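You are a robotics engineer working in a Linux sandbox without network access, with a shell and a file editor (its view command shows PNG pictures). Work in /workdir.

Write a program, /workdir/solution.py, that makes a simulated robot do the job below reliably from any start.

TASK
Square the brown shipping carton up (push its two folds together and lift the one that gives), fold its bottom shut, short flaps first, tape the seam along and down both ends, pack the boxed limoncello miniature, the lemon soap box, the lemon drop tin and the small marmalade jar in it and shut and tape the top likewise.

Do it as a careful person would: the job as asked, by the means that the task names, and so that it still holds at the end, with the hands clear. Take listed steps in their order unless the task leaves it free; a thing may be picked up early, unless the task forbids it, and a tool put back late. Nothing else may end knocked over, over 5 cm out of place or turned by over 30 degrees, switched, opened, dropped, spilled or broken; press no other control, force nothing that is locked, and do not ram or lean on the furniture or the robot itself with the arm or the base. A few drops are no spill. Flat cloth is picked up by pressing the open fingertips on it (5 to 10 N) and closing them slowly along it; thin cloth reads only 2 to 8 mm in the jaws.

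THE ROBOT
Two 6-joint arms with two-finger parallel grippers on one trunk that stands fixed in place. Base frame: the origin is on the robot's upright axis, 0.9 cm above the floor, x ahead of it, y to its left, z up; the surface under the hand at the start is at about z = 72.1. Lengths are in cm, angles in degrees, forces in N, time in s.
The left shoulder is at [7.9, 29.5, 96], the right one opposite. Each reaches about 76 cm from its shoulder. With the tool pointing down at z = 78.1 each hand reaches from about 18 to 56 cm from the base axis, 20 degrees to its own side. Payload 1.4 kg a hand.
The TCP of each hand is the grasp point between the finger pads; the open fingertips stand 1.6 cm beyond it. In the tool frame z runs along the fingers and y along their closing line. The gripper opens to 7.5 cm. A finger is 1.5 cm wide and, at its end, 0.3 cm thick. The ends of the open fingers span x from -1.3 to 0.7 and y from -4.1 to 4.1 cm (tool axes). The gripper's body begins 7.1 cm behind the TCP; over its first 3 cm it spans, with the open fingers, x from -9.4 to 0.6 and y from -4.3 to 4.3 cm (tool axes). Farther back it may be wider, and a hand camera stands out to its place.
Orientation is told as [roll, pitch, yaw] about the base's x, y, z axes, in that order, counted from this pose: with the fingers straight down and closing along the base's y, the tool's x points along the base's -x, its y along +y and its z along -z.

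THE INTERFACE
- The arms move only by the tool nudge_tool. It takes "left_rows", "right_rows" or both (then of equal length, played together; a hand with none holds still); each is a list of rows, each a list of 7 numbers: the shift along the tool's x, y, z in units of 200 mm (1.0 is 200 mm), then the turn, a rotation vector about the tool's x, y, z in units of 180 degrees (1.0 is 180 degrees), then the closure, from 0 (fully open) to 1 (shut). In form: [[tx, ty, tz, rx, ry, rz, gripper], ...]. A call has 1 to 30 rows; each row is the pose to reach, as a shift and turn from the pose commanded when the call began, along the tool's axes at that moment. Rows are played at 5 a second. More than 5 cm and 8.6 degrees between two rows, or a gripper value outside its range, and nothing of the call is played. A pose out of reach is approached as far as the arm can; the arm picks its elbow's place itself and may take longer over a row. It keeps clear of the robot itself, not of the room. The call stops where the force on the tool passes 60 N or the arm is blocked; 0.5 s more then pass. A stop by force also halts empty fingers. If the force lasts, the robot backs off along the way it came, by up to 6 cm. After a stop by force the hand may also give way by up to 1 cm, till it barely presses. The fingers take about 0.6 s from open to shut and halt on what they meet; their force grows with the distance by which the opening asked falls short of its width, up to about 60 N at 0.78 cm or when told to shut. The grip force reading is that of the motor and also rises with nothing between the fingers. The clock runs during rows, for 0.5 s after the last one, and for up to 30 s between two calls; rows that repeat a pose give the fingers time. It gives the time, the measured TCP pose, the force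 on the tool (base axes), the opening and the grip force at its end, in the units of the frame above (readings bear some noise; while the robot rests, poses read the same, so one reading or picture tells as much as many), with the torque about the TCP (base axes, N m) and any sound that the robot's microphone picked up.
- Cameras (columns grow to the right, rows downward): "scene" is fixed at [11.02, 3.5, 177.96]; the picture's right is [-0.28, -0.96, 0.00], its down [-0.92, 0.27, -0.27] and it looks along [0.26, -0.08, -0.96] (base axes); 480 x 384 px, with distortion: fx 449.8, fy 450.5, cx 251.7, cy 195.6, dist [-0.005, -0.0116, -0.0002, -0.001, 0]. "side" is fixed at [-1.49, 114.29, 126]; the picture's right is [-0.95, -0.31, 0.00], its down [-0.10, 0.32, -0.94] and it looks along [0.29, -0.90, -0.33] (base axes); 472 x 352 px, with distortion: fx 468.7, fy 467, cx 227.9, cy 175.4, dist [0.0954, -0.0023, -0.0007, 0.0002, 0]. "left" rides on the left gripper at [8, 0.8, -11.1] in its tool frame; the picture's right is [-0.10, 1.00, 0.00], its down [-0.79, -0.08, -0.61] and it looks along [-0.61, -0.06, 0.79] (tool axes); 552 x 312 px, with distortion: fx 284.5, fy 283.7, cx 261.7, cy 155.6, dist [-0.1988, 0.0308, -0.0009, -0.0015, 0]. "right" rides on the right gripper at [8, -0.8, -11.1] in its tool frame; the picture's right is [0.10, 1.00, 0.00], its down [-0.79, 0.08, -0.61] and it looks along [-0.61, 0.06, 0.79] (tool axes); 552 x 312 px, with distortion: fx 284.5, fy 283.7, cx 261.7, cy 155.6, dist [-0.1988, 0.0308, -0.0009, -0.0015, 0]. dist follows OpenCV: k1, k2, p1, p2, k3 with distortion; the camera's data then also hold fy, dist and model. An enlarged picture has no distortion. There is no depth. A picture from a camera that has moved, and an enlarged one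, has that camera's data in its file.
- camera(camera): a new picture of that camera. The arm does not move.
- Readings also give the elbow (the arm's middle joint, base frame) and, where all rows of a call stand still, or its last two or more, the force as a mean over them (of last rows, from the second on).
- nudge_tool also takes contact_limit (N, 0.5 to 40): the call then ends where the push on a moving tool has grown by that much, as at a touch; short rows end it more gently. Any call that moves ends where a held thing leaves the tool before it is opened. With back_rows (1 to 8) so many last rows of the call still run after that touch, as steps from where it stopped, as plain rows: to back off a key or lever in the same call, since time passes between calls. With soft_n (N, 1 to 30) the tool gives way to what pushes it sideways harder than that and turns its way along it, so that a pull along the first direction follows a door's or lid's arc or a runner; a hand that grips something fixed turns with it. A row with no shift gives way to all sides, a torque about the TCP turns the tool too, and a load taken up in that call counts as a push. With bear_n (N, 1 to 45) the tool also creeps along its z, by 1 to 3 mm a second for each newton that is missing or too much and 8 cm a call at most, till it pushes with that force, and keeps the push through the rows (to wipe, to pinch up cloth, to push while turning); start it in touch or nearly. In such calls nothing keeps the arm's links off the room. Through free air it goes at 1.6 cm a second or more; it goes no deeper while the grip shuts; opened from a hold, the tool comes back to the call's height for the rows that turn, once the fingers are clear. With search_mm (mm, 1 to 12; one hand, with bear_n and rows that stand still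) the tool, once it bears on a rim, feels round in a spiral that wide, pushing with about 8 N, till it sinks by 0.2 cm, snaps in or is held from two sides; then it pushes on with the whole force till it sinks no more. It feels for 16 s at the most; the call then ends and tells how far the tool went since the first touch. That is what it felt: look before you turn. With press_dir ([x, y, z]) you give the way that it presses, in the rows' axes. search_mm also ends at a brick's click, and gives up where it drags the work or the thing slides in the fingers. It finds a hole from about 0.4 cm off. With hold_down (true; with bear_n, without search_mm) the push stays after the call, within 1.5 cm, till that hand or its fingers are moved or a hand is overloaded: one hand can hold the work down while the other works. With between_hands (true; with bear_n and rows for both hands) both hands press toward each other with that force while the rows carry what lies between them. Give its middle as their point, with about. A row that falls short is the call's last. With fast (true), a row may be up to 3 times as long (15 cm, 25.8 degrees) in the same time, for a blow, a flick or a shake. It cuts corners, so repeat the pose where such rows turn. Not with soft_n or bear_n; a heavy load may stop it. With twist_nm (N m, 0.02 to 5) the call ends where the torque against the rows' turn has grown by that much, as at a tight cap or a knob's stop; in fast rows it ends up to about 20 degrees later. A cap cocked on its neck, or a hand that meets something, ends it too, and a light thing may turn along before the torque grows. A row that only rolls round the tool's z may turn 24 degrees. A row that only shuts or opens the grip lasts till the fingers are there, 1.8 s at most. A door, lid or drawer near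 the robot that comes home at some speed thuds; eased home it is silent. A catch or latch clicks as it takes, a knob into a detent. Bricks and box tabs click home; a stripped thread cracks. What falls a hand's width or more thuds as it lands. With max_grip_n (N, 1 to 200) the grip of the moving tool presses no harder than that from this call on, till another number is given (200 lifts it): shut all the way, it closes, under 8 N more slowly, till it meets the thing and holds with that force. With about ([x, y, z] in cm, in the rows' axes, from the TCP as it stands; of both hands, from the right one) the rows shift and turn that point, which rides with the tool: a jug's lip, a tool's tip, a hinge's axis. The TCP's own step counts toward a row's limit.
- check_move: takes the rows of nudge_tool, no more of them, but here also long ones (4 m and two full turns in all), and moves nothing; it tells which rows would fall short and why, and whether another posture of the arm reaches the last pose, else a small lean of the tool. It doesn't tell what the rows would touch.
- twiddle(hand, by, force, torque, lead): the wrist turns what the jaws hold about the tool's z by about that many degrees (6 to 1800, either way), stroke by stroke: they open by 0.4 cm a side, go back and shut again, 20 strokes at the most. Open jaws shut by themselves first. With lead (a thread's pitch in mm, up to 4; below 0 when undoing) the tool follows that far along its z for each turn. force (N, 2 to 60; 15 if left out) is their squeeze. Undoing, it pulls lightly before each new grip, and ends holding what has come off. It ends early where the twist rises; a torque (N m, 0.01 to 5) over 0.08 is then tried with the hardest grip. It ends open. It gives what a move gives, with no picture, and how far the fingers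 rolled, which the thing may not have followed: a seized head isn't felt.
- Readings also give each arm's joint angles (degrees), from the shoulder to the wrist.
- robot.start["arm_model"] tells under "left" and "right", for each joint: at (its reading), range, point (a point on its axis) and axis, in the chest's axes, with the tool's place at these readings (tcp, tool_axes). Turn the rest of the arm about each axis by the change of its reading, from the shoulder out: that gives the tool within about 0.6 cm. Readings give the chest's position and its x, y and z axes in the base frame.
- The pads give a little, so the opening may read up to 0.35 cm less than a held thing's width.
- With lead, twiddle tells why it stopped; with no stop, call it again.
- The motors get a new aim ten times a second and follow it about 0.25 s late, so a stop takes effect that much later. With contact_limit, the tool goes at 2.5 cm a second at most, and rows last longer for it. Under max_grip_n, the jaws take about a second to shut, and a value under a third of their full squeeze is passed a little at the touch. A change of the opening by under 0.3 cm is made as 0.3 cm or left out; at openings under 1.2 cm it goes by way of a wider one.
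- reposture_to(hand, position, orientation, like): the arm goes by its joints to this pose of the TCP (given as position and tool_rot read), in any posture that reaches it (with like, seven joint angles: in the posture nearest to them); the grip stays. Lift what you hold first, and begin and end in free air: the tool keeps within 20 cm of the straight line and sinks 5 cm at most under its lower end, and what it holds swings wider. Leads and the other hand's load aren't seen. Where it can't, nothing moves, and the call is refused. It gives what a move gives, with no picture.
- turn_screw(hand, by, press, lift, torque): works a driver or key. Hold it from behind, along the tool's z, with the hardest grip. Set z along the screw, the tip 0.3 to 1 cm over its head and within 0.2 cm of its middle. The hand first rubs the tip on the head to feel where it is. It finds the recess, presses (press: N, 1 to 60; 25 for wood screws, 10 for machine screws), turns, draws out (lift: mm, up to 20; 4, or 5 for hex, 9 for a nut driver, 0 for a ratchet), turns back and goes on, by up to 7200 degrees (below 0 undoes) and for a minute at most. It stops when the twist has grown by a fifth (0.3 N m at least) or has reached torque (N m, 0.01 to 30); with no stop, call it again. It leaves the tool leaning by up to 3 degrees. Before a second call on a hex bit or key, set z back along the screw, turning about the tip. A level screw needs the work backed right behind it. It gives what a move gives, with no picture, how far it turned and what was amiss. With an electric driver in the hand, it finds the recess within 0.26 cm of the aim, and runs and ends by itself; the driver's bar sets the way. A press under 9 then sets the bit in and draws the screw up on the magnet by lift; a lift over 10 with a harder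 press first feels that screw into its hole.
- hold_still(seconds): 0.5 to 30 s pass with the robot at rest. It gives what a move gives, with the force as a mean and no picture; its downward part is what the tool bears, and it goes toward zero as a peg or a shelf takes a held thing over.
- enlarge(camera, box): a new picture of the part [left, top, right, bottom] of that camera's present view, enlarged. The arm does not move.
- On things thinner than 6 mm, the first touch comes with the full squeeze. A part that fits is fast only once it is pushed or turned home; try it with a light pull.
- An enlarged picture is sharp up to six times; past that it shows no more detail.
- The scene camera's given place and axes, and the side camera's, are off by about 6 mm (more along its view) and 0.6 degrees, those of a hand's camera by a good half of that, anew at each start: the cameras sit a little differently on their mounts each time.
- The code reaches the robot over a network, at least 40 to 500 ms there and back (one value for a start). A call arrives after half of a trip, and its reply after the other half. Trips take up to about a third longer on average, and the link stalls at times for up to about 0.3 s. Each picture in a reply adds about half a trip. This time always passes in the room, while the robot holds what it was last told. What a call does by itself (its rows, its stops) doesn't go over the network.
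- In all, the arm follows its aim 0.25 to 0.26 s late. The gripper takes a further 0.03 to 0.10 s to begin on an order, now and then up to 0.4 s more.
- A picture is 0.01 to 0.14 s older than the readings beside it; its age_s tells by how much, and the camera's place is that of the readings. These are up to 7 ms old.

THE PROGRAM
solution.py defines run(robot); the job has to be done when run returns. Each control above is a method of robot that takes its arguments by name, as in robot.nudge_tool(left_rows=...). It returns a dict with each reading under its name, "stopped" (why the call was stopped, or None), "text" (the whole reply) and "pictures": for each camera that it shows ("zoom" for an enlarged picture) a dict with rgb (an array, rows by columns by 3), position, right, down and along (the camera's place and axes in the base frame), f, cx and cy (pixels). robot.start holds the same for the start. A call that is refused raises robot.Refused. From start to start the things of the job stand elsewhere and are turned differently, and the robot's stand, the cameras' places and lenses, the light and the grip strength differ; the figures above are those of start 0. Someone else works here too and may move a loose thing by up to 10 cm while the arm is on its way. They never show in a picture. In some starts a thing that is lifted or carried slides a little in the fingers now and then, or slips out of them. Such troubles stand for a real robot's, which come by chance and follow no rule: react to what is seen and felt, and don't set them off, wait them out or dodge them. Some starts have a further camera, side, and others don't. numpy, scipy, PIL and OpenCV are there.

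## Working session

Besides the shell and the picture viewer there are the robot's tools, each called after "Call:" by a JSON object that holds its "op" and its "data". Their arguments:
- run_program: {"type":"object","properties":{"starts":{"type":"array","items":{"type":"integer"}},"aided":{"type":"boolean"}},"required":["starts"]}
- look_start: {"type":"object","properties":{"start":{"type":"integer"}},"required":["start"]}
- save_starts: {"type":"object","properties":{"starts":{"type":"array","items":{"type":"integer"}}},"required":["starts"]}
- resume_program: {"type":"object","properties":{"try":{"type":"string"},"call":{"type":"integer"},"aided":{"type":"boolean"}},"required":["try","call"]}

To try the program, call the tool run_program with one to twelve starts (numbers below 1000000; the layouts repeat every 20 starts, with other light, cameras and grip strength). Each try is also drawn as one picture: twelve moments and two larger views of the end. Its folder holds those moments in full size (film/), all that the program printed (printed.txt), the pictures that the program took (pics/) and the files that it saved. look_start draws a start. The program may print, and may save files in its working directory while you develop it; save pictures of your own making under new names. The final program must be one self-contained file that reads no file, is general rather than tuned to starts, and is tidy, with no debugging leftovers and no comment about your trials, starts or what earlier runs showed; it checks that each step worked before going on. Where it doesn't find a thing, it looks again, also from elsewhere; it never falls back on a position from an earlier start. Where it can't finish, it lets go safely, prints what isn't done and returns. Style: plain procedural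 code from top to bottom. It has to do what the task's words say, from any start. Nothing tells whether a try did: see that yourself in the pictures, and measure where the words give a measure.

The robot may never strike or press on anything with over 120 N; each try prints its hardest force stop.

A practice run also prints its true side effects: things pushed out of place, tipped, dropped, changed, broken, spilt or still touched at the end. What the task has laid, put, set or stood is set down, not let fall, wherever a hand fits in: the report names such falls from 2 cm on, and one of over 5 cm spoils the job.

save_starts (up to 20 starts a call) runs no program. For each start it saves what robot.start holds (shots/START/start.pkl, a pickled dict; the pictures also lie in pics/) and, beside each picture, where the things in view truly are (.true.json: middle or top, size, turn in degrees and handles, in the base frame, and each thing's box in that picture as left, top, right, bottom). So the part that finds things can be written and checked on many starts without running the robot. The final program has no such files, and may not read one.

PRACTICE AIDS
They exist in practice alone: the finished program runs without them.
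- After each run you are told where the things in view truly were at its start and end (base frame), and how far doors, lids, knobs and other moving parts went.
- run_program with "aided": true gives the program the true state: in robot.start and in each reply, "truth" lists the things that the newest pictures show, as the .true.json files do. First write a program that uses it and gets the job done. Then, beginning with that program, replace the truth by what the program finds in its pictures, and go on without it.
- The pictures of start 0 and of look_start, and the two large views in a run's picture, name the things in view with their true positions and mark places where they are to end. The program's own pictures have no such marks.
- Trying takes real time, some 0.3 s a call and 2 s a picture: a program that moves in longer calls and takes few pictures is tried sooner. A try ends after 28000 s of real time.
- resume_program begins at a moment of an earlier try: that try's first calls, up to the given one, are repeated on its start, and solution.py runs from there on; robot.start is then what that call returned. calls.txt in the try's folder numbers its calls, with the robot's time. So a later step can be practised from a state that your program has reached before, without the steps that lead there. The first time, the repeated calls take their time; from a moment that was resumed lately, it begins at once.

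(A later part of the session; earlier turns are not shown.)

```bash
cd /workdir && cat src/base.py src/plan.py
```

```text
import itertools
import math

import cv2
import numpy as np
from scipy import ndimage, optimize
from scipy.spatial.transform import Rotation

HANDS = ('left', 'right')
SIDE = {'left': 1.0, 'right': -1.0}
FEET = {hand: np.array([6, 30 * SIDE[hand], 96]) for hand in HANDS}
UP = np.array([0.0, 0.0, 1.0])
FINGERS_DOWN = np.diag([-1.0, 1.0, -1.0])
FULL_GAP, BENCH_HEIGHT = 7.5, 72.6
S = {}


class Failed(Exception):
    """A step could not be done."""


class Slipped(Failed):
    """What a hand held has left it."""


# ---------------------------------------------------------------- poses

def vec(*a):
    return np.array(a, float)


def unit(v):
    v = np.asarray(v, float)
    return v / (np.linalg.norm(v) + 1e-12)


def rot(axis, degrees):
    return cv2.Rodrigues(unit(axis) * math.radians(degrees))[0]


def rotvec(R):
    return np.degrees(Rotation.from_matrix(R).as_rotvec())


def from_rotvec(v):
    return cv2.Rodrigues(np.radians(np.asarray(v, float)))[0]


def pose(p=(0, 0, 0), R=np.eye(3)):
    """A 4 x 4 pose, or a stack of them."""
    T = np.zeros(np.broadcast_shapes(np.shape(p)[:-1], np.shape(R)[:-2]) + (4, 4))
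    T[..., :3, :3], T[..., :3, 3], T[..., 3, 3] = R, p, 1
    return T


def inv(T):
    return pose(-T[:3, :3].T @ T[:3, 3], T[:3, :3].T)


def at(T, p):
    return np.asarray(p, float) @ T[:3, :3].T + T[:3, 3]


def shifted(T, d):
    return pose(T[:3, 3] + d, T[:3, :3])


def turned(T, point, axis, degrees):
    R = rot(axis, degrees)
    return pose(point + R @ (T[:3, 3] - point), R @ T[:3, :3])


def axes(z, x):
    """Rotation whose z is given and whose x is as near as possible to the given one."""
    z = unit(z)
    x = unit(np.asarray(x, float) - z * np.dot(x, z))
    return np.column_stack([x, np.cross(z, x), z])


def down(yaw=0.0):
    return rot(UP, yaw) @ FINGERS_DOWN


def heading(v):
    return math.degrees(math.atan2(v[1], v[0]))


def toward(degrees):
    return vec(math.cos(math.radians(degrees)), math.sin(math.radians(degrees)), 0)


def wrap(a, period=360.0):
    return (a + period / 2) % period - period / 2


def between(A, B, t):
    return pose(A[:3, 3] * (1 - t) + B[:3, 3] * t, A[:3, :3] @ from_rotvec(t * rotvec(A[:3, :3].T @ B[:3, :3])))


def apart(A, B):
    return np.linalg.norm(A[:3, 3] - B[:3, 3]), np.linalg.norm(rotvec(A[:3, :3].T @ B[:3, :3]))


# ---------------------------------------------------------------- the arms

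JOINT_RANGE = np.array([[-148, 173], [-88, 118], [24, 175], [-88, 88], [2, 178], [-118, 118]], float)
UPPER_ARM, FOREARM, ELBOW_OFFSET, WRIST_LINK = 26.4, 25.22, 13.76, 7.4
JOINT_STIFFNESS = vec(80, 80, 80, 10, 10, 10)
MOST_LAG, MOST_GIVE = vec(4, 4, 4, 12, 12, 8), 25
TIP = vec(0.5, 0, 1.6)
SAG = vec(0, 2.5, 0.3, 4.5, 3, 0)
WRIST_IN_TOOL = vec(-4.4, 0, -16.63)


def solve_arm(hand, T):
    """Joint angles, the least room to a joint's end (degrees) and points of the arm, for one tool pose or many."""
    side, foot = SIDE[hand], FEET[hand]
    x, y, z = T[..., :3, 0], T[..., :3, 1], T[..., :3, 2]
    wrist = T[..., :3, 3] + T[..., :3, :3] @ WRIST_IN_TOOL
    azimuth = np.arctan2(wrist[..., 1] - foot[1], wrist[..., 0] - foot[0])
    out = np.stack([np.cos(azimuth), np.sin(azimuth), 0 * azimuth], -1)
    across = np.stack([-out[..., 1], out[..., 0], out[..., 2]], -1)

    def way(angle):
        return out * np.sin(angle)[..., None] + UP * np.cos(angle)[..., None]

    lean = np.arcsin(np.clip((z * across).sum(-1), -1, 1))
    pitch = np.arctan2((z * out).sum(-1), z[..., 2]) % (2 * math.pi)
    shoulder = foot + 2 * out
    bend = wrist - WRIST_LINK * way(pitch)
    r, h = ((bend - shoulder) * out).sum(-1), bend[..., 2] - foot[2]
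    span = np.hypot(r, h)
    knee = np.arccos(np.clip((span ** 2 - UPPER_ARM ** 2 - FOREARM ** 2) / (2 * UPPER_ARM * FOREARM), -1, 1))
    lift = np.arctan2(r, h) - np.arctan2(FOREARM * np.sin(knee), UPPER_ARM + FOREARM * np.cos(knee))
    back = way(pitch + math.pi / 2)
    roll = np.arctan2((back * y).sum(-1), (back * x).sum(-1))
    knee = knee + math.radians(ELBOW_OFFSET)
    q = np.degrees(np.stack([-side * azimuth, lift, knee, pitch - lift - knee, math.pi / 2 + side * lean, side * roll], -1))
    ends = JOINT_RANGE + np.abs(S['offsets'][hand])[:, None] * (1, -1)
    room = np.minimum(np.minimum(q - ends[:, 0], ends[:, 1] - q).min(-1), 6 * (UPPER_ARM + FOREARM - span))
    elbow = shoulder + UPPER_ARM * way(lift)
    crook = elbow + 6 * way(lift + knee - math.pi / 2) + 3 * way(lift + knee)
    return q, room, np.stack([shoulder, elbow, crook, bend, bend - 5.5 * back, wrist - 6 * back, wrist], -2)


ARM_CHAIN = np.array([(1 - t) * np.eye(7)[a] + t * np.eye(7)[b] for a, b, ts in (
    (0, 1, (0.4, 0.6, 0.8, 1)), (2, 3, (0, 0.2, 0.4, 0.6, 0.8, 1)), (4, 5, (0.3, 1)), (5, 6, (1,))) for t in ts])
ARM_RADII = vec(3.8, 3.8, 4, 4.8, 4.2, 3.6, 3.4, 3.4, 3.6, 4.2, 3, 3.7, 3.5)
PLATE = (pose((4, 0, 82.2)), vec(12, 42, 3.3))


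FINGER = np.array([(0.45, 1.4, 0.2), (0.3, 0, 0.3), (-1, 0, 0.3), (-1.8, -0.9, 0.4), (0.1, -1.8, 0.55), (-2.6, -1.8, 0.55), (-0.1, -2.8, 0.7),
                   (-3.6, -2.8, 0.7), (-0.3, -3.8, 0.9), (-2.3, -3.8, 0.9), (-4.6, -3.8, 0.9), (-6.3, -5, 1), (-0.5, -6, 1.2), (-3, -6, 1.2),
                   (-5.6, -6, 1.2), (-8.2, -6.2, 1.2)])
PALM = 2 * len(FINGER)


def hand_balls(hand, opening):
    """Balls (tool frame, with radius) that cover the hand: the fingers from their tips on, then from PALM on the rest."""
    balls = [(x, s * (opening / 2 + 0.8 * r), z, r) for x, z, r in FINGER for s in (1, -1)]
    balls += [(x, y, -7.8, 1.2) for x in (-0.5, -4.4, -8.3) for y in (-3.4, 0, 3.4)]
    balls += [(-4.4, 0, -10.5, 3.1), (-4.4, 0, -13.5, 3.1), (-8, 0, -9.8, 1.6)]
    balls += [(x, 0.8 * SIDE[hand], -12.4, r) for x, r in ((1, 0.9), (3.5, 0.9), (6, 0.9), (9, 2.0))]
    return np.array(balls)


def arm_balls(hand, T, opening, held=None):
    """Room to the joints' ends, and middles and radii of balls that cover hand, load and arm."""
    _, room, points = solve_arm(hand, T)
    local = hand_balls(hand, opening)
    if held is not None:
        local = np.vstack([local, held])
    middles = local[:, :3] @ np.swapaxes(T[..., :3, :3], -1, -2) + T[..., None, :3, 3]
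    return room, np.concatenate([middles, ARM_CHAIN @ points], -2), np.r_[local[:, 3], ARM_RADII]


def ball_distances(a, b):
    return np.sqrt(np.abs((a ** 2).sum(-1)[..., None] + (b ** 2).sum(-1)[..., None, :] - 2 * a @ np.swapaxes(b, -1, -2).copy()))


def arms_apart(left, right):
    (_, ours, radii), (_, theirs, _) = arm_balls('left', left, S['gap']['left']), arm_balls('right', right, S['gap']['right'])
    return (ball_distances(ours, theirs) - radii - radii[:, None]).min((-2, -1))


def box_distance(points, box):
    """How far points are outside a box (pose, half sizes); inside it, below zero."""
    T = np.asarray(box[0], points.dtype)[..., None, :3, :]
    x, y, z = (points[..., k] - T[..., k, 3] for k in range(3))
    a, b, c = (np.abs(x * T[..., 0, k] + y * T[..., 1, k] + z * T[..., 2, k]) - float(box[1][k]) for k in range(3))
    return np.sqrt(np.maximum(a, 0) ** 2 + np.maximum(b, 0) ** 2 + np.maximum(c, 0) ** 2) + np.minimum(np.maximum(np.maximum(a, b), c), 0)


def tool_pose(hand, q):
    """The tool pose at these joint angles, for one set or many."""
    side = SIDE[hand]
    q = np.radians(q)[..., None]
    out = np.cos(q[..., 0, :]) * vec(1, 0, 0) - side * np.sin(q[..., 0, :]) * vec(0, 1, 0)
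    across = np.cross(UP, out)
    upper, fore, link = [out * np.sin(a) + UP * np.cos(a) for a in (
        q[..., 1, :], q[..., 1:3, :].sum(-2) - math.radians(ELBOW_OFFSET), q[..., 1:4, :].sum(-2))]
    wrist = FEET[hand] + 2 * out + UPPER_ARM * upper + FOREARM * fore + WRIST_LINK * link
    z = link * np.sin(q[..., 4, :]) - side * across * np.cos(q[..., 4, :])
    back = np.cross(across, link)
    x = back * np.cos(q[..., 5, :]) - side * np.cross(z, back) * np.sin(q[..., 5, :])
    R = np.stack([x, np.cross(z, x), z], -1)
    return pose(wrist - R @ WRIST_IN_TOOL, R)


def eased(hand, T):
    """The poses, with the fingers tilted away from the shoulder as far as it takes to reach them with room to spare."""
    out = (T[..., :3, 3] - FEET[hand]) * vec(1, 1, 0)
    axis = np.cross(out, UP) / np.linalg.norm(out, axis=-1, keepdims=True)
    for _ in range(5):
        tilt = np.clip(0.5 * (9 - solve_arm(hand, T)[1]), 0, 6)[..., None] * axis
        T = pose(T[..., :3, 3], Rotation.from_rotvec(tilt.reshape(-1, 3), degrees=True).as_matrix().reshape(T[..., :3, :3].shape) @ T[..., :3, :3])
    return T


def jacobian(hand, q, point):
    """How far a point of the tool moves (m) for a radian of each joint."""
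    T = tool_pose(hand, q[..., None, :] + np.eye(7, 6) * math.degrees(1e-3))
    places = T[..., :3, :3] @ point + T[..., :3, 3]
    return (places[..., :6, :] - places[..., 6:, :]) * 10


def corrected(hand, T, sense=1):
    """The true pose for one that the motors read; with sense -1, the reverse."""
    q = solve_arm(hand, T)[0]
    return tool_pose(hand, q + sense * (S['offsets'][hand] - SAG * jacobian(hand, q, vec(-3, 0, -10))[..., 2]))


def within_range(hand, q):
    return tool_pose(hand, np.clip(q, *(JOINT_RANGE + (np.abs(S['offsets'][hand]) + 2)[:, None] * (1, -1)).T))


def off_plate(hand, T):
    _, middles, radii = arm_balls(hand, T, S['gap'][hand])
    return (box_distance(middles, PLATE) - radii).min(-1) >= 1.8


def reachable(hand, T):
    return (solve_arm(hand, T)[1] >= 1) & off_plate(hand, T)


def within_reach(hand, path):
    """The nearest poses that the arm can take."""
    T = np.array(path)
    for _ in range(7):
        T[:, 2, 3] += 0.5 * ~off_plate(hand, T)
        T = within_range(hand, solve_arm(hand, T)[0])
    if np.abs(T - path).max() > 4 or not reachable(hand, T).all():
        print('   unreachable', *[(fm(T[:3, 3]), fm(solve_arm(hand, T)[0], 0), '%.0f' % solve_arm(hand, T)[1]) for T in path if not reachable(hand, T)][-1:])  #dev
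        raise Failed('the %s hand cannot reach where it should go' % hand)
    return T


def utmost(hand, T, *pushes):
    """The aim under which the soft arm, held at T, exerts as much as it can of these (force, point of the tool) pairs; and that share."""
    q = solve_arm(hand, T)[0]
    give = np.degrees(sum(jacobian(hand, q, point) @ push for push, point in pushes) / JOINT_STIFFNESS)
    share = MOST_GIVE / np.maximum(np.abs(give).max(-1), MOST_GIVE)
    while True:
        aim = within_range(hand, q + share[..., None] * give)
        too_much = (share > 0) & ~reachable(hand, aim)
        if not too_much.any():
            return aim, share
        share = np.maximum(share - 0.1 * too_much, 0)


def pressing(hand, T, *pushes):
    return utmost(hand, T, *pushes)[0]


def note(reply):
    """Keeps the readings of a reply."""
    if 'left_position' in reply:
        S['reading'] = reply
    S['heard'] = S.get('heard', '') + str(reply.get('heard') or '')
    return reply


def read_pose(hand):
    r = S['reading']
    turn = Rotation.from_euler('xyz', r[hand + '_tool_rot'], degrees=True).as_matrix()
    return pose(r[hand + '_position'], turn @ FINGERS_DOWN)


def measured(hand):
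    return corrected(hand, read_pose(hand))


def gap(hand):
    return S['reading'][hand + '_finger_gap']


def force(hand):
    return np.array(S['reading'][hand + '_force'], float)


def falls_short(reply):
    return 'short by' in reply['text']


def take_bearings(hand):
    """Makes the pose that a hand is in its commanded pose."""
    try:
        note(S['robot'].reposture_to(hand=hand, position=S['reading'][hand + '_position'], orientation=S['reading'][hand + '_tool_rot']))
    except S['robot'].Refused as refusal:
        print('The', hand, 'arm stays as it is:', refusal)


def play(paths, gaps=None, **options):
    """Plays tool poses (base frame, five a second)."""
    count = max(len(p) for p in paths.values())
    gaps = {hand: (gaps or {}).get(hand, S['gap'][hand]) for hand in paths}
    paths = {hand: within_reach(hand, path)[np.minimum(np.arange(count), len(path) - 1)] for hand, path in paths.items()}
    for first in range(0, count, 30):
        aims, rows = {hand: path[first:first + 30] for hand, path in paths.items()}, {}
        for hand, aim in aims.items():
            steps = inv(S['sent'][hand]) @ corrected(hand, aim, -1)
            closure = np.full(len(aim), np.clip(1 - gaps[hand] / FULL_GAP, 0, 1))
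            rows[hand + '_rows'] = np.column_stack([steps[:, :3, 3] / 20, rotvec(steps[:, :3, :3]) / 180, closure]).tolist()
        if arms_apart(*(aims.get(hand, S['aim'][hand]) for hand in HANDS)).min() < 8 and falls_short(S['robot'].check_move(**rows)):
            raise Failed('the arms would meet')
        for hand, aim in aims.items():
            S['aim'][hand], S['sent'][hand], S['gap'][hand] = aim[-1], corrected(hand, aim[-1], -1), gaps[hand]
        reply = note(S['robot'].nudge_tool(**rows, **options))
        if reply['stopped'] or falls_short(reply):
            for hand in paths:
                S['aim'][hand], S['sent'][hand] = measured(hand), read_pose(hand)
                if not reply['stopped']:
                    take_bearings(hand)
            if 'left the tool' not in reply['text']:
                raise Failed('a hand met something')
            if any(S['held'][hand] is not None for hand in paths):
                raise Slipped('a thing slipped out of the fingers')
            return move(4, 20, wait=2, **{hand: path[-1] for hand, path in paths.items()})


def move(speed=15.0, turn_speed=40.0, gaps=None, wait=0, options=None, **goals):
    """Takes one hand or both together along straight lines through the given poses."""
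    goals = {hand: g if isinstance(g, list) else [g] for hand, g in goals.items()}
    paths = {hand: [] for hand in goals}
    last = {hand: S['aim'][hand] for hand in goals}
    for k in range(max(len(g) for g in goals.values())):
        ends = {hand: g[min(k, len(g) - 1)] for hand, g in goals.items()}
        lengths = [apart(last[hand], ends[hand]) for hand in goals]
        n = max(1, *(math.ceil(max(d * 5 / speed, a * 5 / turn_speed) - 1e-6) for d, a in lengths))
        for hand in goals:
            paths[hand] += [between(last[hand], ends[hand], (i + 1) / n) for i in range(n)]
        last = ends
    for hand in goals:
        paths[hand] += [last[hand]] * wait
    play(paths, gaps, **(options or {}))


def follow(speed=6.0, **paths):
    """Goes through the poses one by one, each time aiming ahead by as much as the soft joints last fell short."""
    lag = {hand: np.zeros(6) for hand in paths}
    for step in zip(*paths.values()):
        move(speed, **{hand: within_range(hand, solve_arm(hand, T)[0] + lag[hand]) for hand, T in zip(paths, step)})
        for hand in paths:
            lag[hand] = np.clip(solve_arm(hand, S['aim'][hand])[0] - solve_arm(hand, measured(hand))[0], -MOST_LAG, MOST_LAG)


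def grip(wait=3, options=None, **gaps):
    play({hand: [S['aim'][hand]] * wait for hand in gaps}, gaps, **(options or {}))


def release(hand, opening, way_out):
    """Lets the arm go slack, so that it won't jump, then opens the jaws and draws the hand away."""
    move(speed=6, **{hand: between(S['aim'][hand], measured(hand), 0.8)})
    grip(options={'max_grip_n': 200}, **{hand: min(opening, FULL_GAP)})
    S['held'][hand] = None
    move(speed=8, **{hand: list(way_out)})


def begin(robot):
    S.clear()
    S['robot'] = robot
    note(robot.start)
    S['offsets'] = {hand: np.zeros(6) for hand in HANDS}
    S['mounts'] = {camera: np.eye(4) for camera in HANDS + ('scene',)}
    S['sent'] = {hand: read_pose(hand) for hand in HANDS}
    S['aim'] = {hand: measured(hand) for hand in HANDS}
    S['gap'] = {hand: FULL_GAP for hand in HANDS}
    S['held'] = {hand: None for hand in HANDS}
    S['things'], S['poses'], S['sizes'], S['folds'], S['table'] = {}, {}, {}, {}, BENCH_HEIGHT

# ---------------------------------------------------------------- the carton's shape

LENGTH, WIDTH, HEIGHT, BOARD, FLAP = 22.0, 15.0, 10.1, 0.35, 7.55
WALLS = ('front', 'right', 'back', 'left')
ENDS = {'bottom': -1, 'top': 1}


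def panels(K, angle=90.0, folds=None):
    """Boxes (pose, half sizes) of walls and flaps. K is the carton's middle: x along the long walls, y to its top."""
    half = WIDTH / 2 * vec(math.cos(math.radians(angle)), 0, math.sin(math.radians(angle)))
    corners = [vec(x * LENGTH / 2, 0, 0) + s * half for x, s in ((-1, -1), (1, -1), (1, 1), (-1, 1))]
    boxes = {}
    for i, wall in enumerate(WALLS):
        a, b = corners[i], corners[(i + 1) % 4]
        span, height = np.linalg.norm(b - a) / 2, HEIGHT / 2 - BOARD * (i % 2)
        W = K @ pose((a + b) / 2, axes(np.cross(b - a, (0, 1, 0)), b - a)) @ pose((0, 0, -BOARD / 2))
        boxes[wall] = (W, vec(span, height, BOARD / 2))
        for end, s in ENDS.items():
            hinge = W @ pose((0, s * height, 0), rot((s, 0, 0), (folds or {}).get((wall, end), 0.0)))
            boxes[wall, end] = (hinge @ pose((0, s * FLAP / 2, 0)), vec(span - BOARD, FLAP / 2, BOARD / 2))
    return boxes


# ---------------------------------------------------------------- keeping clear

def other(hand):
    return HANDS[hand == 'left']


def clearance(hand, T, opening=None, boxes=None, touching=False, partner=True, handled=()):
    """Room to the joints' ends and distance to all that is known, for a stack of tool poses; fingers may meet handled boxes."""
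    room, middles, radii = arm_balls(hand, T, S['gap'][hand] if opening is None else opening, S['held'][hand])
    if boxes is None:
        boxes = [box for thing in S['things'].values() for box in thing]
    middles = np.moveaxis(np.ascontiguousarray(np.moveaxis(middles, -1, 0), np.float32), 0, -1)
    free = middles[..., 2] - float(S['table'])
    for box in boxes:
        free = np.minimum(free, box_distance(middles, box))
    if touching:
        free[..., :PALM] = (free[..., :PALM] - radii[:PALM]) * np.repeat(8 / (1.8 - FINGER[:, 1]), 2) + radii[:PALM]
        free[..., :2] = 9
    for box in handled:
        free[..., PALM:] = np.minimum(free[..., PALM:], box_distance(middles[..., PALM:, :], box) + 1)
    free = np.minimum(free, box_distance(middles, PLATE) - 1.5)
    for place in FEET.values():
        foot = box_distance(middles[..., :-len(ARM_RADII), :], (pose(place - 4 * UP), vec(6, 6, 8)))
        free[..., :-len(ARM_RADII)] = np.minimum(free[..., :-len(ARM_RADII)], foot - 1.5)
    if partner is not False:
        mate = other(hand)
        _, theirs, sizes = arm_balls(mate, measured(mate) if partner is True else partner, S['gap'][mate], S['held'][mate])
        free = np.minimum(free, (ball_distances(middles, np.float32(theirs)) - sizes).min(-1) - 3)
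    return room, (free - radii).min(-1)


def joint_line(hand, a, b, step=3.5, turn_step=8.0):
    """Tool poses along a straight line between two sets of joint angles."""
    T = tool_pose(hand, np.linspace(a, b, 13))
    shift = np.linalg.norm(np.diff(T[:, :3, 3], axis=0), axis=1).max()
    turn = np.linalg.norm(rotvec(T[1:, :3, :3] @ np.swapaxes(T[:-1, :3, :3], 1, 2)), axis=1).max()
    return tool_pose(hand, np.linspace(a, b, 2 + int(12 * max(shift / step, turn / turn_step)))[1:])


def route(hand, start, goal, margin=3.0):
    """Tool poses of a clear way between two poses, by up to two stations."""
    ends = np.array([start, goal])
    a, b = solve_arm(hand, ends)[0]
    end_room = clearance(hand, ends)[1] - 0.3

    def clear(p, q):
        T = joint_line(hand, p, q, 2.0, 5.0)
        away = np.linalg.norm(T[:, None, :3, 3] - ends[:, :3, 3], axis=-1)
        return (clearance(hand, T)[1] >= np.minimum(margin, (end_room + 0.2 * away).min(1))).all()

    def length(*way):
        return sum(np.linalg.norm((p - q) * vec(1, 1, 0.7, 0.4, 0.4, 0.25), axis=-1) for p, q in zip(way, way[1:]))

    way = [a, b]
    if not clear(a, b):
        dice = np.random.default_rng(0)
        stations = a + (b - a) * dice.random((900, 1)) + dice.normal(size=(900, 6)) * dice.uniform(4, 35, (900, 1))
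        stations = np.clip(stations, JOINT_RANGE[:, 0] + vec(5, 5, 30, 5, 8, 5), JOINT_RANGE[:, 1] - 8)
        T = tool_pose(hand, stations)
        stations = stations[(clearance(hand, T)[1] > margin) & (np.abs(solve_arm(hand, T)[0] - stations).max(1) < 1)]
        firsts, lasts = [], []
        for q in stations[np.argsort(length(a, stations, b))]:
            first, last = clear(a, q), clear(q, b)
            ways = [[a, q, b]] if first and last else [[a, q, p, b] for p in lasts[:5] if first] + [[a, p, q, b] for p in firsts[:5] if last]
            way = next((w for w in ways if len(w) == 3 or clear(w[1], w[2])), None)
            if way:
                break
            firsts, lasts = firsts + [q] * int(first), lasts + [q] * int(last)
        else:
            if margin < 1:
                raise Failed('no clear way for the %s hand' % hand)
            return route(hand, start, goal, margin - 1.5)
    return [T for p, q in zip(way, way[1:]) for T in joint_line(hand, p, q)]


def travel(hand, goal, opening=None):
    """Takes a hand through free air to a pose."""
    if solve_arm(hand, goal)[1] < -15:
        raise Failed('the %s hand cannot reach where it should go' % hand)
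    before = S['gap'][hand]
    S['gap'][hand] = max(before, opening or 0)
    play({hand: route(hand, S['aim'][hand], goal) + [goal]}, {hand: before if opening is None else opening})


def slanted(azimuths, leans, rolls):
    """All hand rotations with the fingers leaning so far from straight down toward these headings, and so rolled."""
    grid = np.stack(np.meshgrid(azimuths, -np.asarray(leans, float), rolls, indexing='ij'), -1).reshape(-1, 3)
    return Rotation.from_euler('ZYZ', grid, degrees=True).as_matrix() @ FINGERS_DOWN


def placed(points, R, spot=TIP):
    """Tool poses that put a spot of the hand at these points; for a stack of rotations, one row of poses for each."""
    R = R[:, None] if R.ndim == 3 else R
    return pose(np.asarray(points, float) - R @ np.asarray(spot, float), R)


def merits(hand, paths, bonus=0.0, enough=2.5, **settings):
    """How well each of these paths (paths x poses x 4 x 4) keeps clear of things and of the joints' ends."""
    room = solve_arm(hand, paths)[1].min(1)
    able = room > 3
    free = np.full(len(paths), -99.0)
    if able.any():
        free[able] = clearance(hand, paths[able], **settings)[1].min(1)
    least = np.minimum(free, room / 6)
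    return np.minimum(least, enough) + 3 * np.minimum(least - 0.5, 0) + 0.05 * np.minimum(free, 6) + 0.01 * np.minimum(room, 30) + bonus


def choose(hand, paths, bonus=0.0, enough=2.5, **settings):
    """Which of these paths is the best, and its merit."""
    merit = merits(hand, paths, bonus, enough, **settings)
    k = np.argmax(merit)
    dbg_choice(hand, paths[k], settings)  #dev
    return k, merit[k]


def pairs_apart(lefts, rights, opening):
    """The least distance between the two arms, for each of the left paths with each of the right; the fingers may come nearer."""
    (_, ours, radii), (_, theirs, _) = arm_balls('left', lefts, opening), arm_balls('right', rights, opening)
    radii, theirs = np.float32(radii - 0.8 * (np.arange(len(radii)) < PALM)), np.float32(theirs)
    return np.array([(ball_distances(balls, theirs) - (radii + radii[:, None])).reshape(len(rights), -1).min(1) for balls in np.float32(ours)])


def choose_pair(paths, bonus, enough=1.5, **settings):
    """The best two paths to be played together, one of each hand's."""
    best = {}
    for hand in HANDS:
        merit = merits(hand, paths[hand], bonus[hand], enough, partner=False, **settings)
        order = np.argsort(-merit)[:max(1, np.sum(merit > merit.max() - 4))]
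        order = order[np.unique(np.geomspace(1, len(order), 70).astype(int) - 1)]
        best[hand] = paths[hand][order], merit[order]
    free = pairs_apart(best['left'][0], best['right'][0], settings['opening'])
    total = best['left'][1][:, None] + best['right'][1] + np.minimum(free, 5) + 3 * np.minimum(free - 3.5, 0)
    pair = {hand: best[hand][0][k] for hand, k in zip(HANDS, np.unravel_index(total.argmax(), total.shape))}
    for h in HANDS: dbg_choice(h, pair[h], dict(settings, partner=False))  #dev
    if S.get('verbose', 0) > 1: print('   apart %.1f' % arms_apart(*pair.values()).min())  #dev
    return pair
```

```bash
cd /workdir && cat src/see.py src/spot.py src/find.py
```

```text
# ---------------------------------------------------------------- pictures

def project(view, points, camera=None):
    """Pixels and depths of points."""
    p = at(inv(view['pose'] if camera is None else camera), points)
    depth = np.maximum(p[..., 2], 0.5)
    x, y = np.clip(p[..., 0] / depth, -2.5, 2.5), np.clip(p[..., 1] / depth, -2.5, 2.5)
    k1, k2, p1, p2, k3 = view['dist']
    r = x * x + y * y
    gain = 1 + np.polyval([k3, k2, k1, 0], np.minimum(r, 2.5))
    bent = np.stack([x * gain + 2 * p1 * x * y + p2 * (r + 2 * x * x), y * gain + p1 * (r + 2 * y * y) + 2 * p2 * x * y], -1)
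    return bent * view['focal'] + view['centre'], p[..., 2]


def sample(image, pixels, outside=0):
    pixels = np.asarray(pixels, np.float32)
    grid = pixels.reshape(-1, 1, 2) if pixels.ndim < 3 else pixels
    found = cv2.remap(np.asarray(image, np.float32), grid, None, cv2.INTER_LINEAR, borderValue=(outside,) * 3)
    return found.reshape(pixels.shape[:-1] + image.shape[2:])


CUBE = np.array([(x, y, z) for x in (-1, 1) for y in (-1, 1) for z in (-1, 1)], float)
STAR = np.vstack([np.eye(3), -np.eye(3), CUBE / math.sqrt(3)])
ROBOT_PARTS = (range(0, PALM, 2), range(1, PALM, 2), range(PALM, PALM + 12), range(PALM + 12, PALM + 15), [PALM + 15],
               range(-13, -9), range(-10, -3), range(-4, 0), [-1, PALM + 10])


def paint(mask, view, points):
    """Marks the outline of these points in a mask."""
    pixels, depth = project(view, points)
    if (depth > 2.5).sum() > 2:
        cv2.fillConvexPoly(mask, cv2.convexHull(pixels[depth > 2.5].round().astype(np.int32)), 1)
    return mask


def camera_pose(view):
    carrier = corrected(view['owner'], view['read']) if view['owner'] in HANDS else np.eye(4)
    return carrier @ view['given'] @ S['mounts'][view['owner']]


def view_of(picture, owner):
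    """A picture with its camera, its warmth and brightness, and a mask of where the robot shows in it."""
    rgb = np.asarray(picture['rgb'], np.float32)
    view = {'pose': pose(picture['position'], axes(picture['along'], picture['right'])), 'rgb': rgb,
            'focal': vec(picture['f'], picture.get('fy') or picture['f']), 'centre': vec(picture['cx'], picture['cy']),
            'dist': vec(*picture['dist']) if picture.get('dist') is not None else np.zeros(5)}
    view['owner'] = owner
    if owner in HANDS:
        view['read'] = read_pose(owner)
    view['given'] = inv(view.get('read', np.eye(4))) @ view['pose']
    view['pose'] = camera_pose(view)
    soft = np.log(cv2.GaussianBlur(rgb, (0, 0), 0.6) + 8)
    view['warmth'], view['light'] = soft[..., 0] - soft[..., 2], soft[..., :2].mean(-1)
    view['hidden'] = np.zeros(rgb.shape[:2], np.uint8)
    if owner == 'scene':
        paint(view['hidden'], view, at(PLATE[0], CUBE * (PLATE[1] + 0.5)))
    for hand in HANDS:
        _, middles, radii = arm_balls(hand, measured(hand), gap(hand))
        for part in ROBOT_PARTS[:3] if hand == owner else ROBOT_PARTS:
            grown = radii[part] + (0.45 if hand == owner else 1.0)
            paint(view['hidden'], view, (middles[part, None] + STAR * grown[:, None, None]).reshape(-1, 3))
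    return view


def look(camera='scene', middle=None, radius=26.0):
    """A new view; of the scene camera, enlarged round a point if one is given."""
    if middle is None:
        return view_of(S['robot'].camera(camera=camera)['pictures'][camera], camera)
    whole = S['whole'] = S.get('whole') or look()
    pixel, depth = project(whole, middle)
    size = vec(*whole['rgb'].shape[1::-1])
    half = size * min(0.5, whole['focal'][0] * radius / depth / size.min())
    pixel = np.clip(pixel, half, size - half)
    box = [int(v) for v in np.r_[pixel - half, pixel + half]]
    return view_of(S['robot'].enlarge(camera='scene', box=box)['pictures']['zoom'], 'scene')


MAP_CELL = 0.5
MAP = np.stack(np.meshgrid(np.arange(-5, 105, MAP_CELL), np.arange(-105, 65, MAP_CELL), 0.0, indexing='ij'), -1)[:, :, 0]


def from_above(view, image, height, outside=0):
    """An image of the view laid on the map, as if all that it shows lay at this height."""
    return sample(image, project(view, MAP + UP * height)[0], outside)


def sum_over(image, kernel):
    return cv2.filter2D(np.asarray(image, np.float32), -1, kernel, borderType=cv2.BORDER_CONSTANT)


# ---------------------------------------------------------------- fitting boxes to pictures

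def cast(eye, targets, boxes):
    """For rays from the eye through the targets: the share of the way to the first hit, and the box and face axis hit."""
    share, which, face = np.full(len(targets), np.inf), np.full(len(targets), -1), np.zeros(len(targets), int)
    for i, (T, half) in enumerate(boxes):
        start, way = at(inv(T), eye), (targets - eye) @ T[:3, :3] + 1e-9
        a, b = (-half - start) / way, (half - start) / way
        enter = np.minimum(a, b)
        hit = (enter.max(1) < np.maximum(a, b).min(1)) & (enter.max(1) < share) & (enter.max(1) > 0)
        share[hit], which[hit], face[hit] = enter.max(1)[hit], i, enter.argmax(1)[hit]
    return share, which, face


def edge_marks(view, camera, boxes):
    """Points on the visible edges of card panels: box, own place, normal in the picture and weights of the three cues."""
    which, local, along = [], [], []
    for i, (T, half) in enumerate(boxes):
        for axis in (0, 1):
            steps = np.linspace(0.4 - half[axis], half[axis] - 0.4, int(2.5 * half[axis]))
            for corner in CUBE[CUBE[:, axis] > 0] * half * (1 - np.eye(3)[axis]):
                local.append(corner + np.outer(steps, np.eye(3)[axis]))
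                which += [i] * len(steps)
                along += [T[:3, axis]] * len(steps)
    which, local, along = np.array(which), np.vstack(local), np.array(along)
    points, eye = mark_places(boxes, which, local), camera[:3, 3]
    pixels, depth = project(view, points, camera)
    aside = np.cross(along, points - eye)
    aside *= (0.6 * depth / view['focal'][0] / np.linalg.norm(aside, axis=1))[:, None]
    normal = project(view, points + aside, camera)[0] - pixels
    normal /= np.linalg.norm(normal, axis=1)[:, None] + 1e-9
    (_, box_a, face_a), (_, box_b, face_b) = cast(eye, points - aside, boxes), cast(eye, points + aside, boxes)
    facing = np.array([T[:3, 2] for T, _ in boxes])
    inner = (box_a >= 0) & (box_b >= 0)
    flap = np.array([abs(half[1] - FLAP / 2) < 0.3 for _, half in boxes] + [False])
    cut = (flap[box_a] & (face_a < 2)) * 1.0 - (flap[box_b] & (face_b < 2))
    outline = ((box_b >= 0) * 1.0 - (box_a >= 0)) * np.where(cut == 0, 1, 0.4)
    crease = inner & (face_a == 2) & (face_b == 2) & (np.abs((facing[box_a] * facing[box_b]).sum(1)) < 0.9)
    cues = np.column_stack([outline, 0.6 * cut, crease])
    keep = cues.any(1) & (depth > 3) & (sample(view['hidden'], pixels, 1) == 0) & ((1 - cast(eye, points, boxes)[0]) * depth < 0.05)
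    return which[keep], local[keep], normal[keep], cues[keep]


def mark_places(boxes, which, local):
    T = np.array([box[0] for box in boxes])[which]
    return np.einsum('nij,nj->ni', T[:, :3, :3], local) + T[:, :3, 3]


def edge_scores(view, pixels, normal, cues, reach):
    """How much each place, in half pixels along each mark's normal, looks like its edge (0 to 1)."""
    line = pixels[:, None] + normal[:, None] * np.arange(-reach - 1, reach + 1.1, 0.5)[:, None]
    warmth, light, hidden = sample(view['warmth'], line), sample(view['light'], line), sample(view['hidden'], line, 1) > 0
    warmth, light = (warmth[:, 4:] - warmth[:, :-4]) / 0.12, (light[:, 4:] - light[:, :-4]) / 0.15
    step = np.maximum(cues[:, :1] * warmth + cues[:, 1:2] * light + cues[:, 2:] * np.abs(light), 0)
    return np.where(hidden[:, 4:] | hidden[:, :-4], 0.1, step ** 2 / (1 + step ** 2))


def best_shift(scores, slopes, middle, spread):
    """The change of the unknowns that brings most marks on to edges, by a random search that narrows."""
    dice = np.random.default_rng(0)
    mean, cover, half = middle * 0, np.diag(spread ** 2), scores.shape[1] // 2
    cover *= min(1, (half / 4) ** 2 / np.mean((slopes ** 2) @ spread ** 2))
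    for blur in np.geomspace(half / 5, 1.5, 9):
        table = ndimage.gaussian_filter1d(ndimage.maximum_filter1d(scores, 1 + int(blur), 1), blur / 1.5, 1, mode='constant')
        tries = dice.multivariate_normal(mean, cover, 500)
        place = np.clip(np.round(2 * tries @ slopes.T).astype(int) + half, 0, 2 * half)
        merit = table[np.arange(len(table)), place].mean(1) - 0.004 * (((tries - middle) / spread) ** 2).sum(1)
        elite = tries[np.argsort(-merit)[:50]]
        mean, cover = elite.mean(0), 0.85 * np.atleast_2d(np.cov(elite.T)) + 0.15 * cover
    return mean


def fit_edges(model, guess, spread, views, reaches=(30, 12, 3, 2)):
    """Fits the unknowns of model(x) -> (boxes, cameras); gives them, the share of marks on edges and their information."""
    x, spread = np.array(guess, float), np.array(spread, float)
    for reach in reaches:
        boxes, cameras = model(x)
        marks = [edge_marks(view, camera, boxes) for view, camera in zip(views, cameras)]
        used = [i for i, m in enumerate(marks) if len(m[0]) > 10]
        if not used:
            return x, 0.0, np.diag(spread ** -2)

        def pixels(values):
            boxes, cameras = model(values)
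            return [project(views[i], mark_places(boxes, *marks[i][:2]), cameras[i])[0] for i in used]

        now, normal = pixels(x), np.vstack([marks[i][2] for i in used])
        slopes = np.column_stack([((np.vstack(pixels(x + d)) - np.vstack(now)) * normal).sum(1) for d in np.eye(len(x)) * 0.01]) / 0.01
        scores = np.vstack([edge_scores(views[i], p, *marks[i][2:], reach) for i, p in zip(used, now)])
        if reach > 4:
            x = x + best_shift(scores, slopes, guess - x, spread)
            continue
        sharp = (scores / (1 - scores) + 1e-6) ** 3
        offset = sharp @ np.arange(-reach, reach + 0.1, 0.5) / sharp.sum(1)
        change = 0 * x
        for _ in range(6):
            weight = scores.max(1) ** 2 / (1 + ((offset - slopes @ change) / 0.7) ** 2) ** 2
            information = 0.1 * (slopes.T * weight) @ slopes + np.diag(spread ** -2)
            change = np.linalg.solve(information, 0.1 * slopes.T @ (weight * offset) + (guess - x) / spread ** 2)
        x = x + change
    return x, np.mean((scores.max(1) > 0.4) & (np.abs(offset - slopes @ change) < 1.2)), information
# ---------------------------------------------------------------- knowing things by their looks

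GOODS = {'limoncello': vec(11.4, 3.8, 3.8), 'soap box': vec(7.9, 5.0, 3.0), 'tin': vec(5.6, 5.6, 3.0), 'jar': vec(5.2, 5.2, 4.1)}
SQUARE, ROUND = CUBE[::2, :2], np.array([toward(a)[:2] for a in range(0, 360, 15)])
GREY, WOOD, CARD, WHITE, INK = (150, 150, 150), (195, 160, 120), (180, 140, 95), (235, 232, 220), (160, 165, 190)
SHEET_SLOPE = rot((1, 0, 0), 62)


def prism(colour, shape, x, y, length, width, *heights):
    return colour, np.array([(x + a * length / 2, y + b * width / 2, z) for a, b in shape for z in heights])


def lemon(x, y, z, size):
    leaves = [((75, 125, 65), *leaf) for leaf in ((-1, 1, 1, 0.55), (-1.13, -0.13, 0.55, 0.9), (0.43, 0.7, 0.9, 0.55), (0.6, 0.3, 0.35, 0.75))]
    return [prism(colour, ROUND, x + size * a, y + size * b, size * length, size * width, z)
            for colour, a, b, length, width in leaves + [((228, 202, 60), 0, 0, 1.15, 1.6)]]


def faces(name, shape, sides, rim, border, motif, words):
    """How one of the goods may look: with its label up, with that lost in glare, upside down, and on its side."""
    length, width, z = GOODS[name]
    body = prism(sides, shape, 0, 0, length, width, 0, z)
    label = [prism(WHITE, shape, 0, 0, length - 2 * border, width - 2 * border, z), prism(INK, SQUARE, *words, z), *lemon(*motif[:2], z, motif[2])]
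    return [[body, prism(rim, shape, 0, 0, length, width, z), *label], [body, prism((255, 255, 255), shape, 0, 0, length - 0.4, width - 0.4, z)],
            [body], [(sides, body[1][:, (0, 2, 1)] + (0, -z / 2, width / 2))]]


LOOKS = {  # the size of a search cell, and for each look the painted parts from below up
    'limoncello': (0.25, *faces('limoncello', SQUARE, (50, 62, 115), (70, 90, 165), 0.2, (-3.45, -0.15, 1), (1.45, 0, 6.1, 0.8))),
    'soap box': (0.25, *faces('soap box', SQUARE, (150, 128, 50), (232, 205, 80), 0.2, (-2.2, -0.2, 1.33), (1.05, 0, 4.2, 1.1))),
    'tin': (0.25, *faces('tin', ROUND, (48, 92, 55), (62, 128, 75), 0.56, (0.3, 0.43, 1), (0, -1.16, 2.7, 0.5))),
    'jar': (0.25, *faces('jar', ROUND, (175, 112, 45), (210, 172, 90), 0.6, (0.26, 0.4, 0.9), (0, -1, 2.4, 0.45))),
    'gun': (0.5, [prism((45, 80, 135), SQUARE, -12.3, -2.75, 13, 2.6, 1.6, 4.2), prism((160, 100, 50), SQUARE, 8.6, -2.6, 2.6, 3, 2, 5),
                  prism((150, 92, 42), ROUND, 0, 0, 10.9, 10.9, 0.7, 5.5), prism((195, 120, 55), ROUND, 0, 0, 10.9, 10.9, 5.5),
                  prism((52, 90, 145), ROUND, 0, 0, 7.6, 7.6, 5.5), prism((45, 45, 48), ROUND, 10.6, -6.15, 2.4, 2.4, 3, 5.5)]),
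    'flat carton': (1, [prism(CARD, SQUARE, 0, 0, LENGTH + WIDTH, HEIGHT + 2 * FLAP, 1), *lemon(1.4, -0.6, 1, 2.9),
                        prism((135, 112, 118), SQUARE, 10.2, 0.8, 12, 1.8, 1)]
                    + [prism((70, 55, 40), SQUARE, -3.3, y, 0.6, FLAP, 1) for y in (-8.8, 8.8)]),
    'board': (1, [prism(WOOD, SQUARE, 0, 0, 19, 28, 0.85)]),
    'leaflet': (1, [(colour, points @ SHEET_SLOPE.T) for colour, points in [prism((175, 175, 170), SQUARE, 0, 15, 42, 30, 0)] + [
        prism((110, 88, 62), ROUND, x, y, 9.4, width, 0) for x in (-15, -5, 5, 15) for y, width in ((19, 10), (6.3, 7.5))]])}


def tints(rgb):
    return np.log(cv2.GaussianBlur(np.asarray(rgb, np.float32), (0, 0), 0.7) + 20) @ np.float32([[0.2, 1, 0], [0.2, -1, 1], [0.2, 0, -1]])


def likeness(image, seen, pattern, mask):
    """The correlation of a pattern with the seen part of an image, at each place."""
    pattern = (pattern - pattern[mask > 0].mean(0)) * mask[..., None]
    energy, count = (pattern ** 2).sum(-1), sum_over(seen, mask) + 1
    ours, theirs = np.dstack([sum_over(seen, pattern[..., c]) for c in range(3)]), sum_over(image, mask)
    common = sum(sum_over(image[..., c], pattern[..., c]) for c in range(3)) - (ours * theirs).sum(-1) / count
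    spreads = sum_over(seen, energy) - (ours ** 2).sum(-1) / count, sum_over((image ** 2).sum(-1), mask) - (theirs ** 2).sum(-1) / count
    return common / np.sqrt((spreads[0] + 0.1 * energy.sum()) * (spreads[1] + 0.05 * energy.sum()))


def match(view, name, parts, middle, reach, cell, yaws, scales):
    """Paints a thing as the view would show it, and slides that over the view; gives the best likeness, its pose and the parts."""
    ground = WOOD if name in GOODS and middle[2] > S['table'] + 0.4 else GREY
    level, eye = middle + parts[-1][1][:, 2].mean() * UP, view['pose'][:3, 3]
    size = int(1.2 * max(np.linalg.norm(points, axis=1).max() for _, points in parts) / cell) + 5
    steps = np.arange(-size - int(reach / cell), size + int(reach / cell) + 1) * cell
    grid = level + np.stack(np.meshgrid(steps, steps, 0.0), -1)[:, :, 0]
    pixels = project(view, grid)[0]
    seen = (sample(view['hidden'], pixels, 1) == 0).astype(np.float32)
    soft = cv2.GaussianBlur(view['rgb'], (0, 0), 0.4 * cell * view['focal'][0] / np.linalg.norm(level - eye))
    image, best = tints(sample(soft, pixels, 128)) * seen[..., None], (-1, pose(middle), parts)
    for yaw in yaws:
        for scale in scales:
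            pattern, mask = np.full((2 * size + 1, 2 * size + 1, 3), ground, np.uint8), np.zeros((2 * size + 1,) * 2, np.uint8)
            for colour, points in parts:
                rays = at(pose(middle, scale * rot(UP, yaw)), points) - eye
                outline = cv2.convexHull((16 * (size + (eye + rays * (level - eye)[2] / rays[:, 2:] - level)[:, :2] / cell)).round().astype(np.int32))
                cv2.fillConvexPoly(pattern, outline, colour, cv2.LINE_8, 4)
                cv2.fillConvexPoly(mask, outline, 1, cv2.LINE_8, 4)
            mask = ndimage.distance_transform_edt(mask == 0) * cell <= 2.5 * LOOKS[name][0]
            score = likeness(image, seen, tints(pattern), mask.astype(np.float32)) * (np.linalg.norm(grid - level, axis=-1) <= reach)
            if score.max() > best[0]:
                best = score.max(), pose(grid.reshape(-1, 3)[score.argmax()] - level + middle, rot(UP, yaw)), parts
    return best


def spot(view, name, middles, reach, yaws=range(0, 360, 10)):
    """Seeks a thing round points of its support; gives how like it the best find is (1 at most), its pose and its look."""
    (cell, *looks), finds = LOOKS[name], []
    for parts, doubt in zip(looks, (0, 0.1, 0.12, 0.17)):
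        G = max((match(view, name, parts, middle, reach, cell, yaws, [1]) for middle in middles), key=lambda find: find[0])[1]
        for step, scales in [(3, (0.95, 1, 1.05))] if name in GOODS else [(3, [1]), (0.8, [1])]:
            score, G, _ = match(view, name, parts, G[:3, 3], 4 * cell, cell / 3, heading(G[:3, 0]) + step * np.arange(-3, 4), scales)
        finds.append((score - doubt, G, parts))
        if score - doubt > 0.68:
            break
    return max(finds, key=lambda find: find[0])
# ---------------------------------------------------------------- calibration on the flat carton

FLAT_ANGLE = 2.0


def lying(x, y, yaw, angle, table):
    """The pose of the carton as it lies on its front wall."""
    return pose((x, y, table + BOARD + WIDTH / 2 * math.sin(math.radians(angle))), rot(UP, yaw))


def fingertip_pixels(views):
    """Where the tips of the open fingers show in the views of one hand: (point of the tool, pixel) pairs."""
    light, pairs = np.median([v['light'] for v in views], 0), []
    for side in (1, -1):
        tip = vec(0.7, 3.87 * side, 1.6)
        corner = project(views[0], tip, views[0]['given'])[0].astype(int) - 32
        patch = light[corner[1]:corner[1] + 75, corner[0]:corner[0] + 64]
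        dark, bright = np.percentile(patch[50:], 10), np.median(patch[:25])
        labels, count = ndimage.label(patch < (dark + bright) / 2)
        rows, columns = np.nonzero(labels == 1 + np.argmax(np.bincount(labels[-1], minlength=2)[1:]))
        if bright - dark > 0.3 and len(rows) and rows.min() > 1:
            pairs.append((tip, corner + vec(columns[rows <= rows.min() + 1].mean(), rows.min() - 0.5)))
    return pairs


def viewpoints(hand, target, count):
    """Clear hand poses, as unlike each other as may be, from which the hand's camera sees a point."""
    q = np.random.default_rng(0).uniform((-40, -30, 35, -75, 30, -105), (85, 80, 150, 78, 150, 105), (250000, 6))
    T = tool_pose(hand, q)
    sight = target - T[:, :3, 3] - T[:, :3, :3] @ vec(8, 0, -11.1)
    far = np.linalg.norm(sight, axis=1)
    good = ((T[:, :3, :3] @ unit((-0.5, 0, 0.87)) * sight).sum(1) > 0.99 * far) & (far > 25) & (far < 36) & (-sight[:, 2] > 0.6 * far)
    q, T = q[good], T[good]
    q = q[(clearance(hand, T, FULL_GAP)[1] > 5) & (np.abs(solve_arm(hand, T)[0] - q).max(1) < 1)]
    if len(q) < count:
        return tool_pose(hand, q)
    picks = [np.argmin(q[:, 5])]
    while len(picks) < count:
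        picks.append(np.argmax(np.linalg.norm((q[:, None] - q[picks]) / q.std(0), axis=2).min(1)))
    return tool_pose(hand, q[sorted(picks, key=lambda i: q[i, 5])])


def look_from(hand, T):
    travel(hand, T, FULL_GAP)
    note(S['robot'].hold_still(seconds=0.5))
    return look(hand)


def small_move(v):
    return pose(v[:3], from_rotvec(v[3:6]))


def adjust(K, views, reaches):
    """Finds joint offsets, camera mounts and bench height from views of the flat carton; gives the carton's pose."""
    boxes, fixes = list(panels(K, FLAT_ANGLE).values()), []
    for view in views:
        view['pose'] = camera_pose(view)
        x, share, information = fit_edges(lambda v: (boxes, [view['pose'] @ small_move(v)]), np.zeros(6), (1.5, 1.5, 1.5, 4, 4, 4),
                                          [view], reaches)
        if share > 0.5:
            fixes.append((view, inv(view['pose'] @ small_move(x)) @ K, np.linalg.cholesky(information).T))
    if any(sum(view['owner'] == hand for view, _, _ in fixes) < 3 for hand in HANDS):
        raise Failed('the hand cameras do not show the carton well')
    own = {hand: [view for view in views if view['owner'] == hand] for hand in HANDS}
    tips = [(own[hand][0], *pair) for hand in HANDS for pair in fingertip_pixels(own[hand])]
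    guess = np.r_[K[:2, 3], heading(K[:3, 0]), S['table'], np.zeros(30)]
    spread = np.r_[2, 2, 3, 2, np.tile((0.7, 0.8, 0.9, 2.5, 2.5, 2.5), 2), np.tile((0.3, 0.3, 0.45, 0.35, 0.35, 0.35), 3) * np.repeat((1, 1, 1.6), 6)]

    def take(x):
        S['offsets'] = {'left': x[4:10], 'right': x[10:16]}
        S['mounts'] = {'left': small_move(x[16:]), 'right': small_move(x[22:]), 'scene': small_move(x[28:])}
        S['table'] = x[3]
        return lying(*x[:3], FLAT_ANGLE, x[3])

    def misfit(x):
        back, parts = inv(take(x)), [(x - guess) / spread]
        for view, carton_seen, weight in fixes:
            miss = carton_seen @ back @ camera_pose(view)
            parts.append(weight @ np.r_[miss[:3, 3], rotvec(miss[:3, :3])])
        for view, tip, pixel in tips:
            parts.append(project(view, tip, view['given'] @ S['mounts'][view['owner']])[0] - pixel)
        return np.concatenate(parts)

    found = optimize.least_squares(misfit, guess, loss='soft_l1', f_scale=2, x_scale=spread, max_nfev=15)
    print('   calibrated on', len(fixes), 'of', len(views), 'tips', len(tips), 'cost %.0f' % found.cost, 'table %.2f' % found.x[3])  #dev
    return take(found.x)


def park(*hands):
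    for hand in hands:
        T = tool_pose(hand, vec(-25, -25, 85, 70, 90, 0))
        if apart(T, S['aim'][hand])[0] > 3:
            travel(hand, T)


def calibrate():
    """Looks at the flat carton from many postures, to learn where the hands and cameras truly are."""
    for _ in range(3):
        K, views = S['carton'], []
        for hand in HANDS:
            views += [look_from(hand, T) for T in viewpoints(hand, K[:3, 3], 9)]
            park(hand)
        views.append(see_flat_carton(on_bench(K[:3, 3]), 15))
        if np.linalg.norm(apart(K, S['carton']) / vec(0.4, 1.5)) < 1:
            break
    for reaches in ((45, 20, 8, 3, 2), (6, 3, 2, 2)):
        K = adjust(K, views, reaches)
    S['aim'] = {hand: corrected(hand, S['sent'][hand]) for hand in HANDS}
    note_carton(K, FLAT_ANGLE)
```

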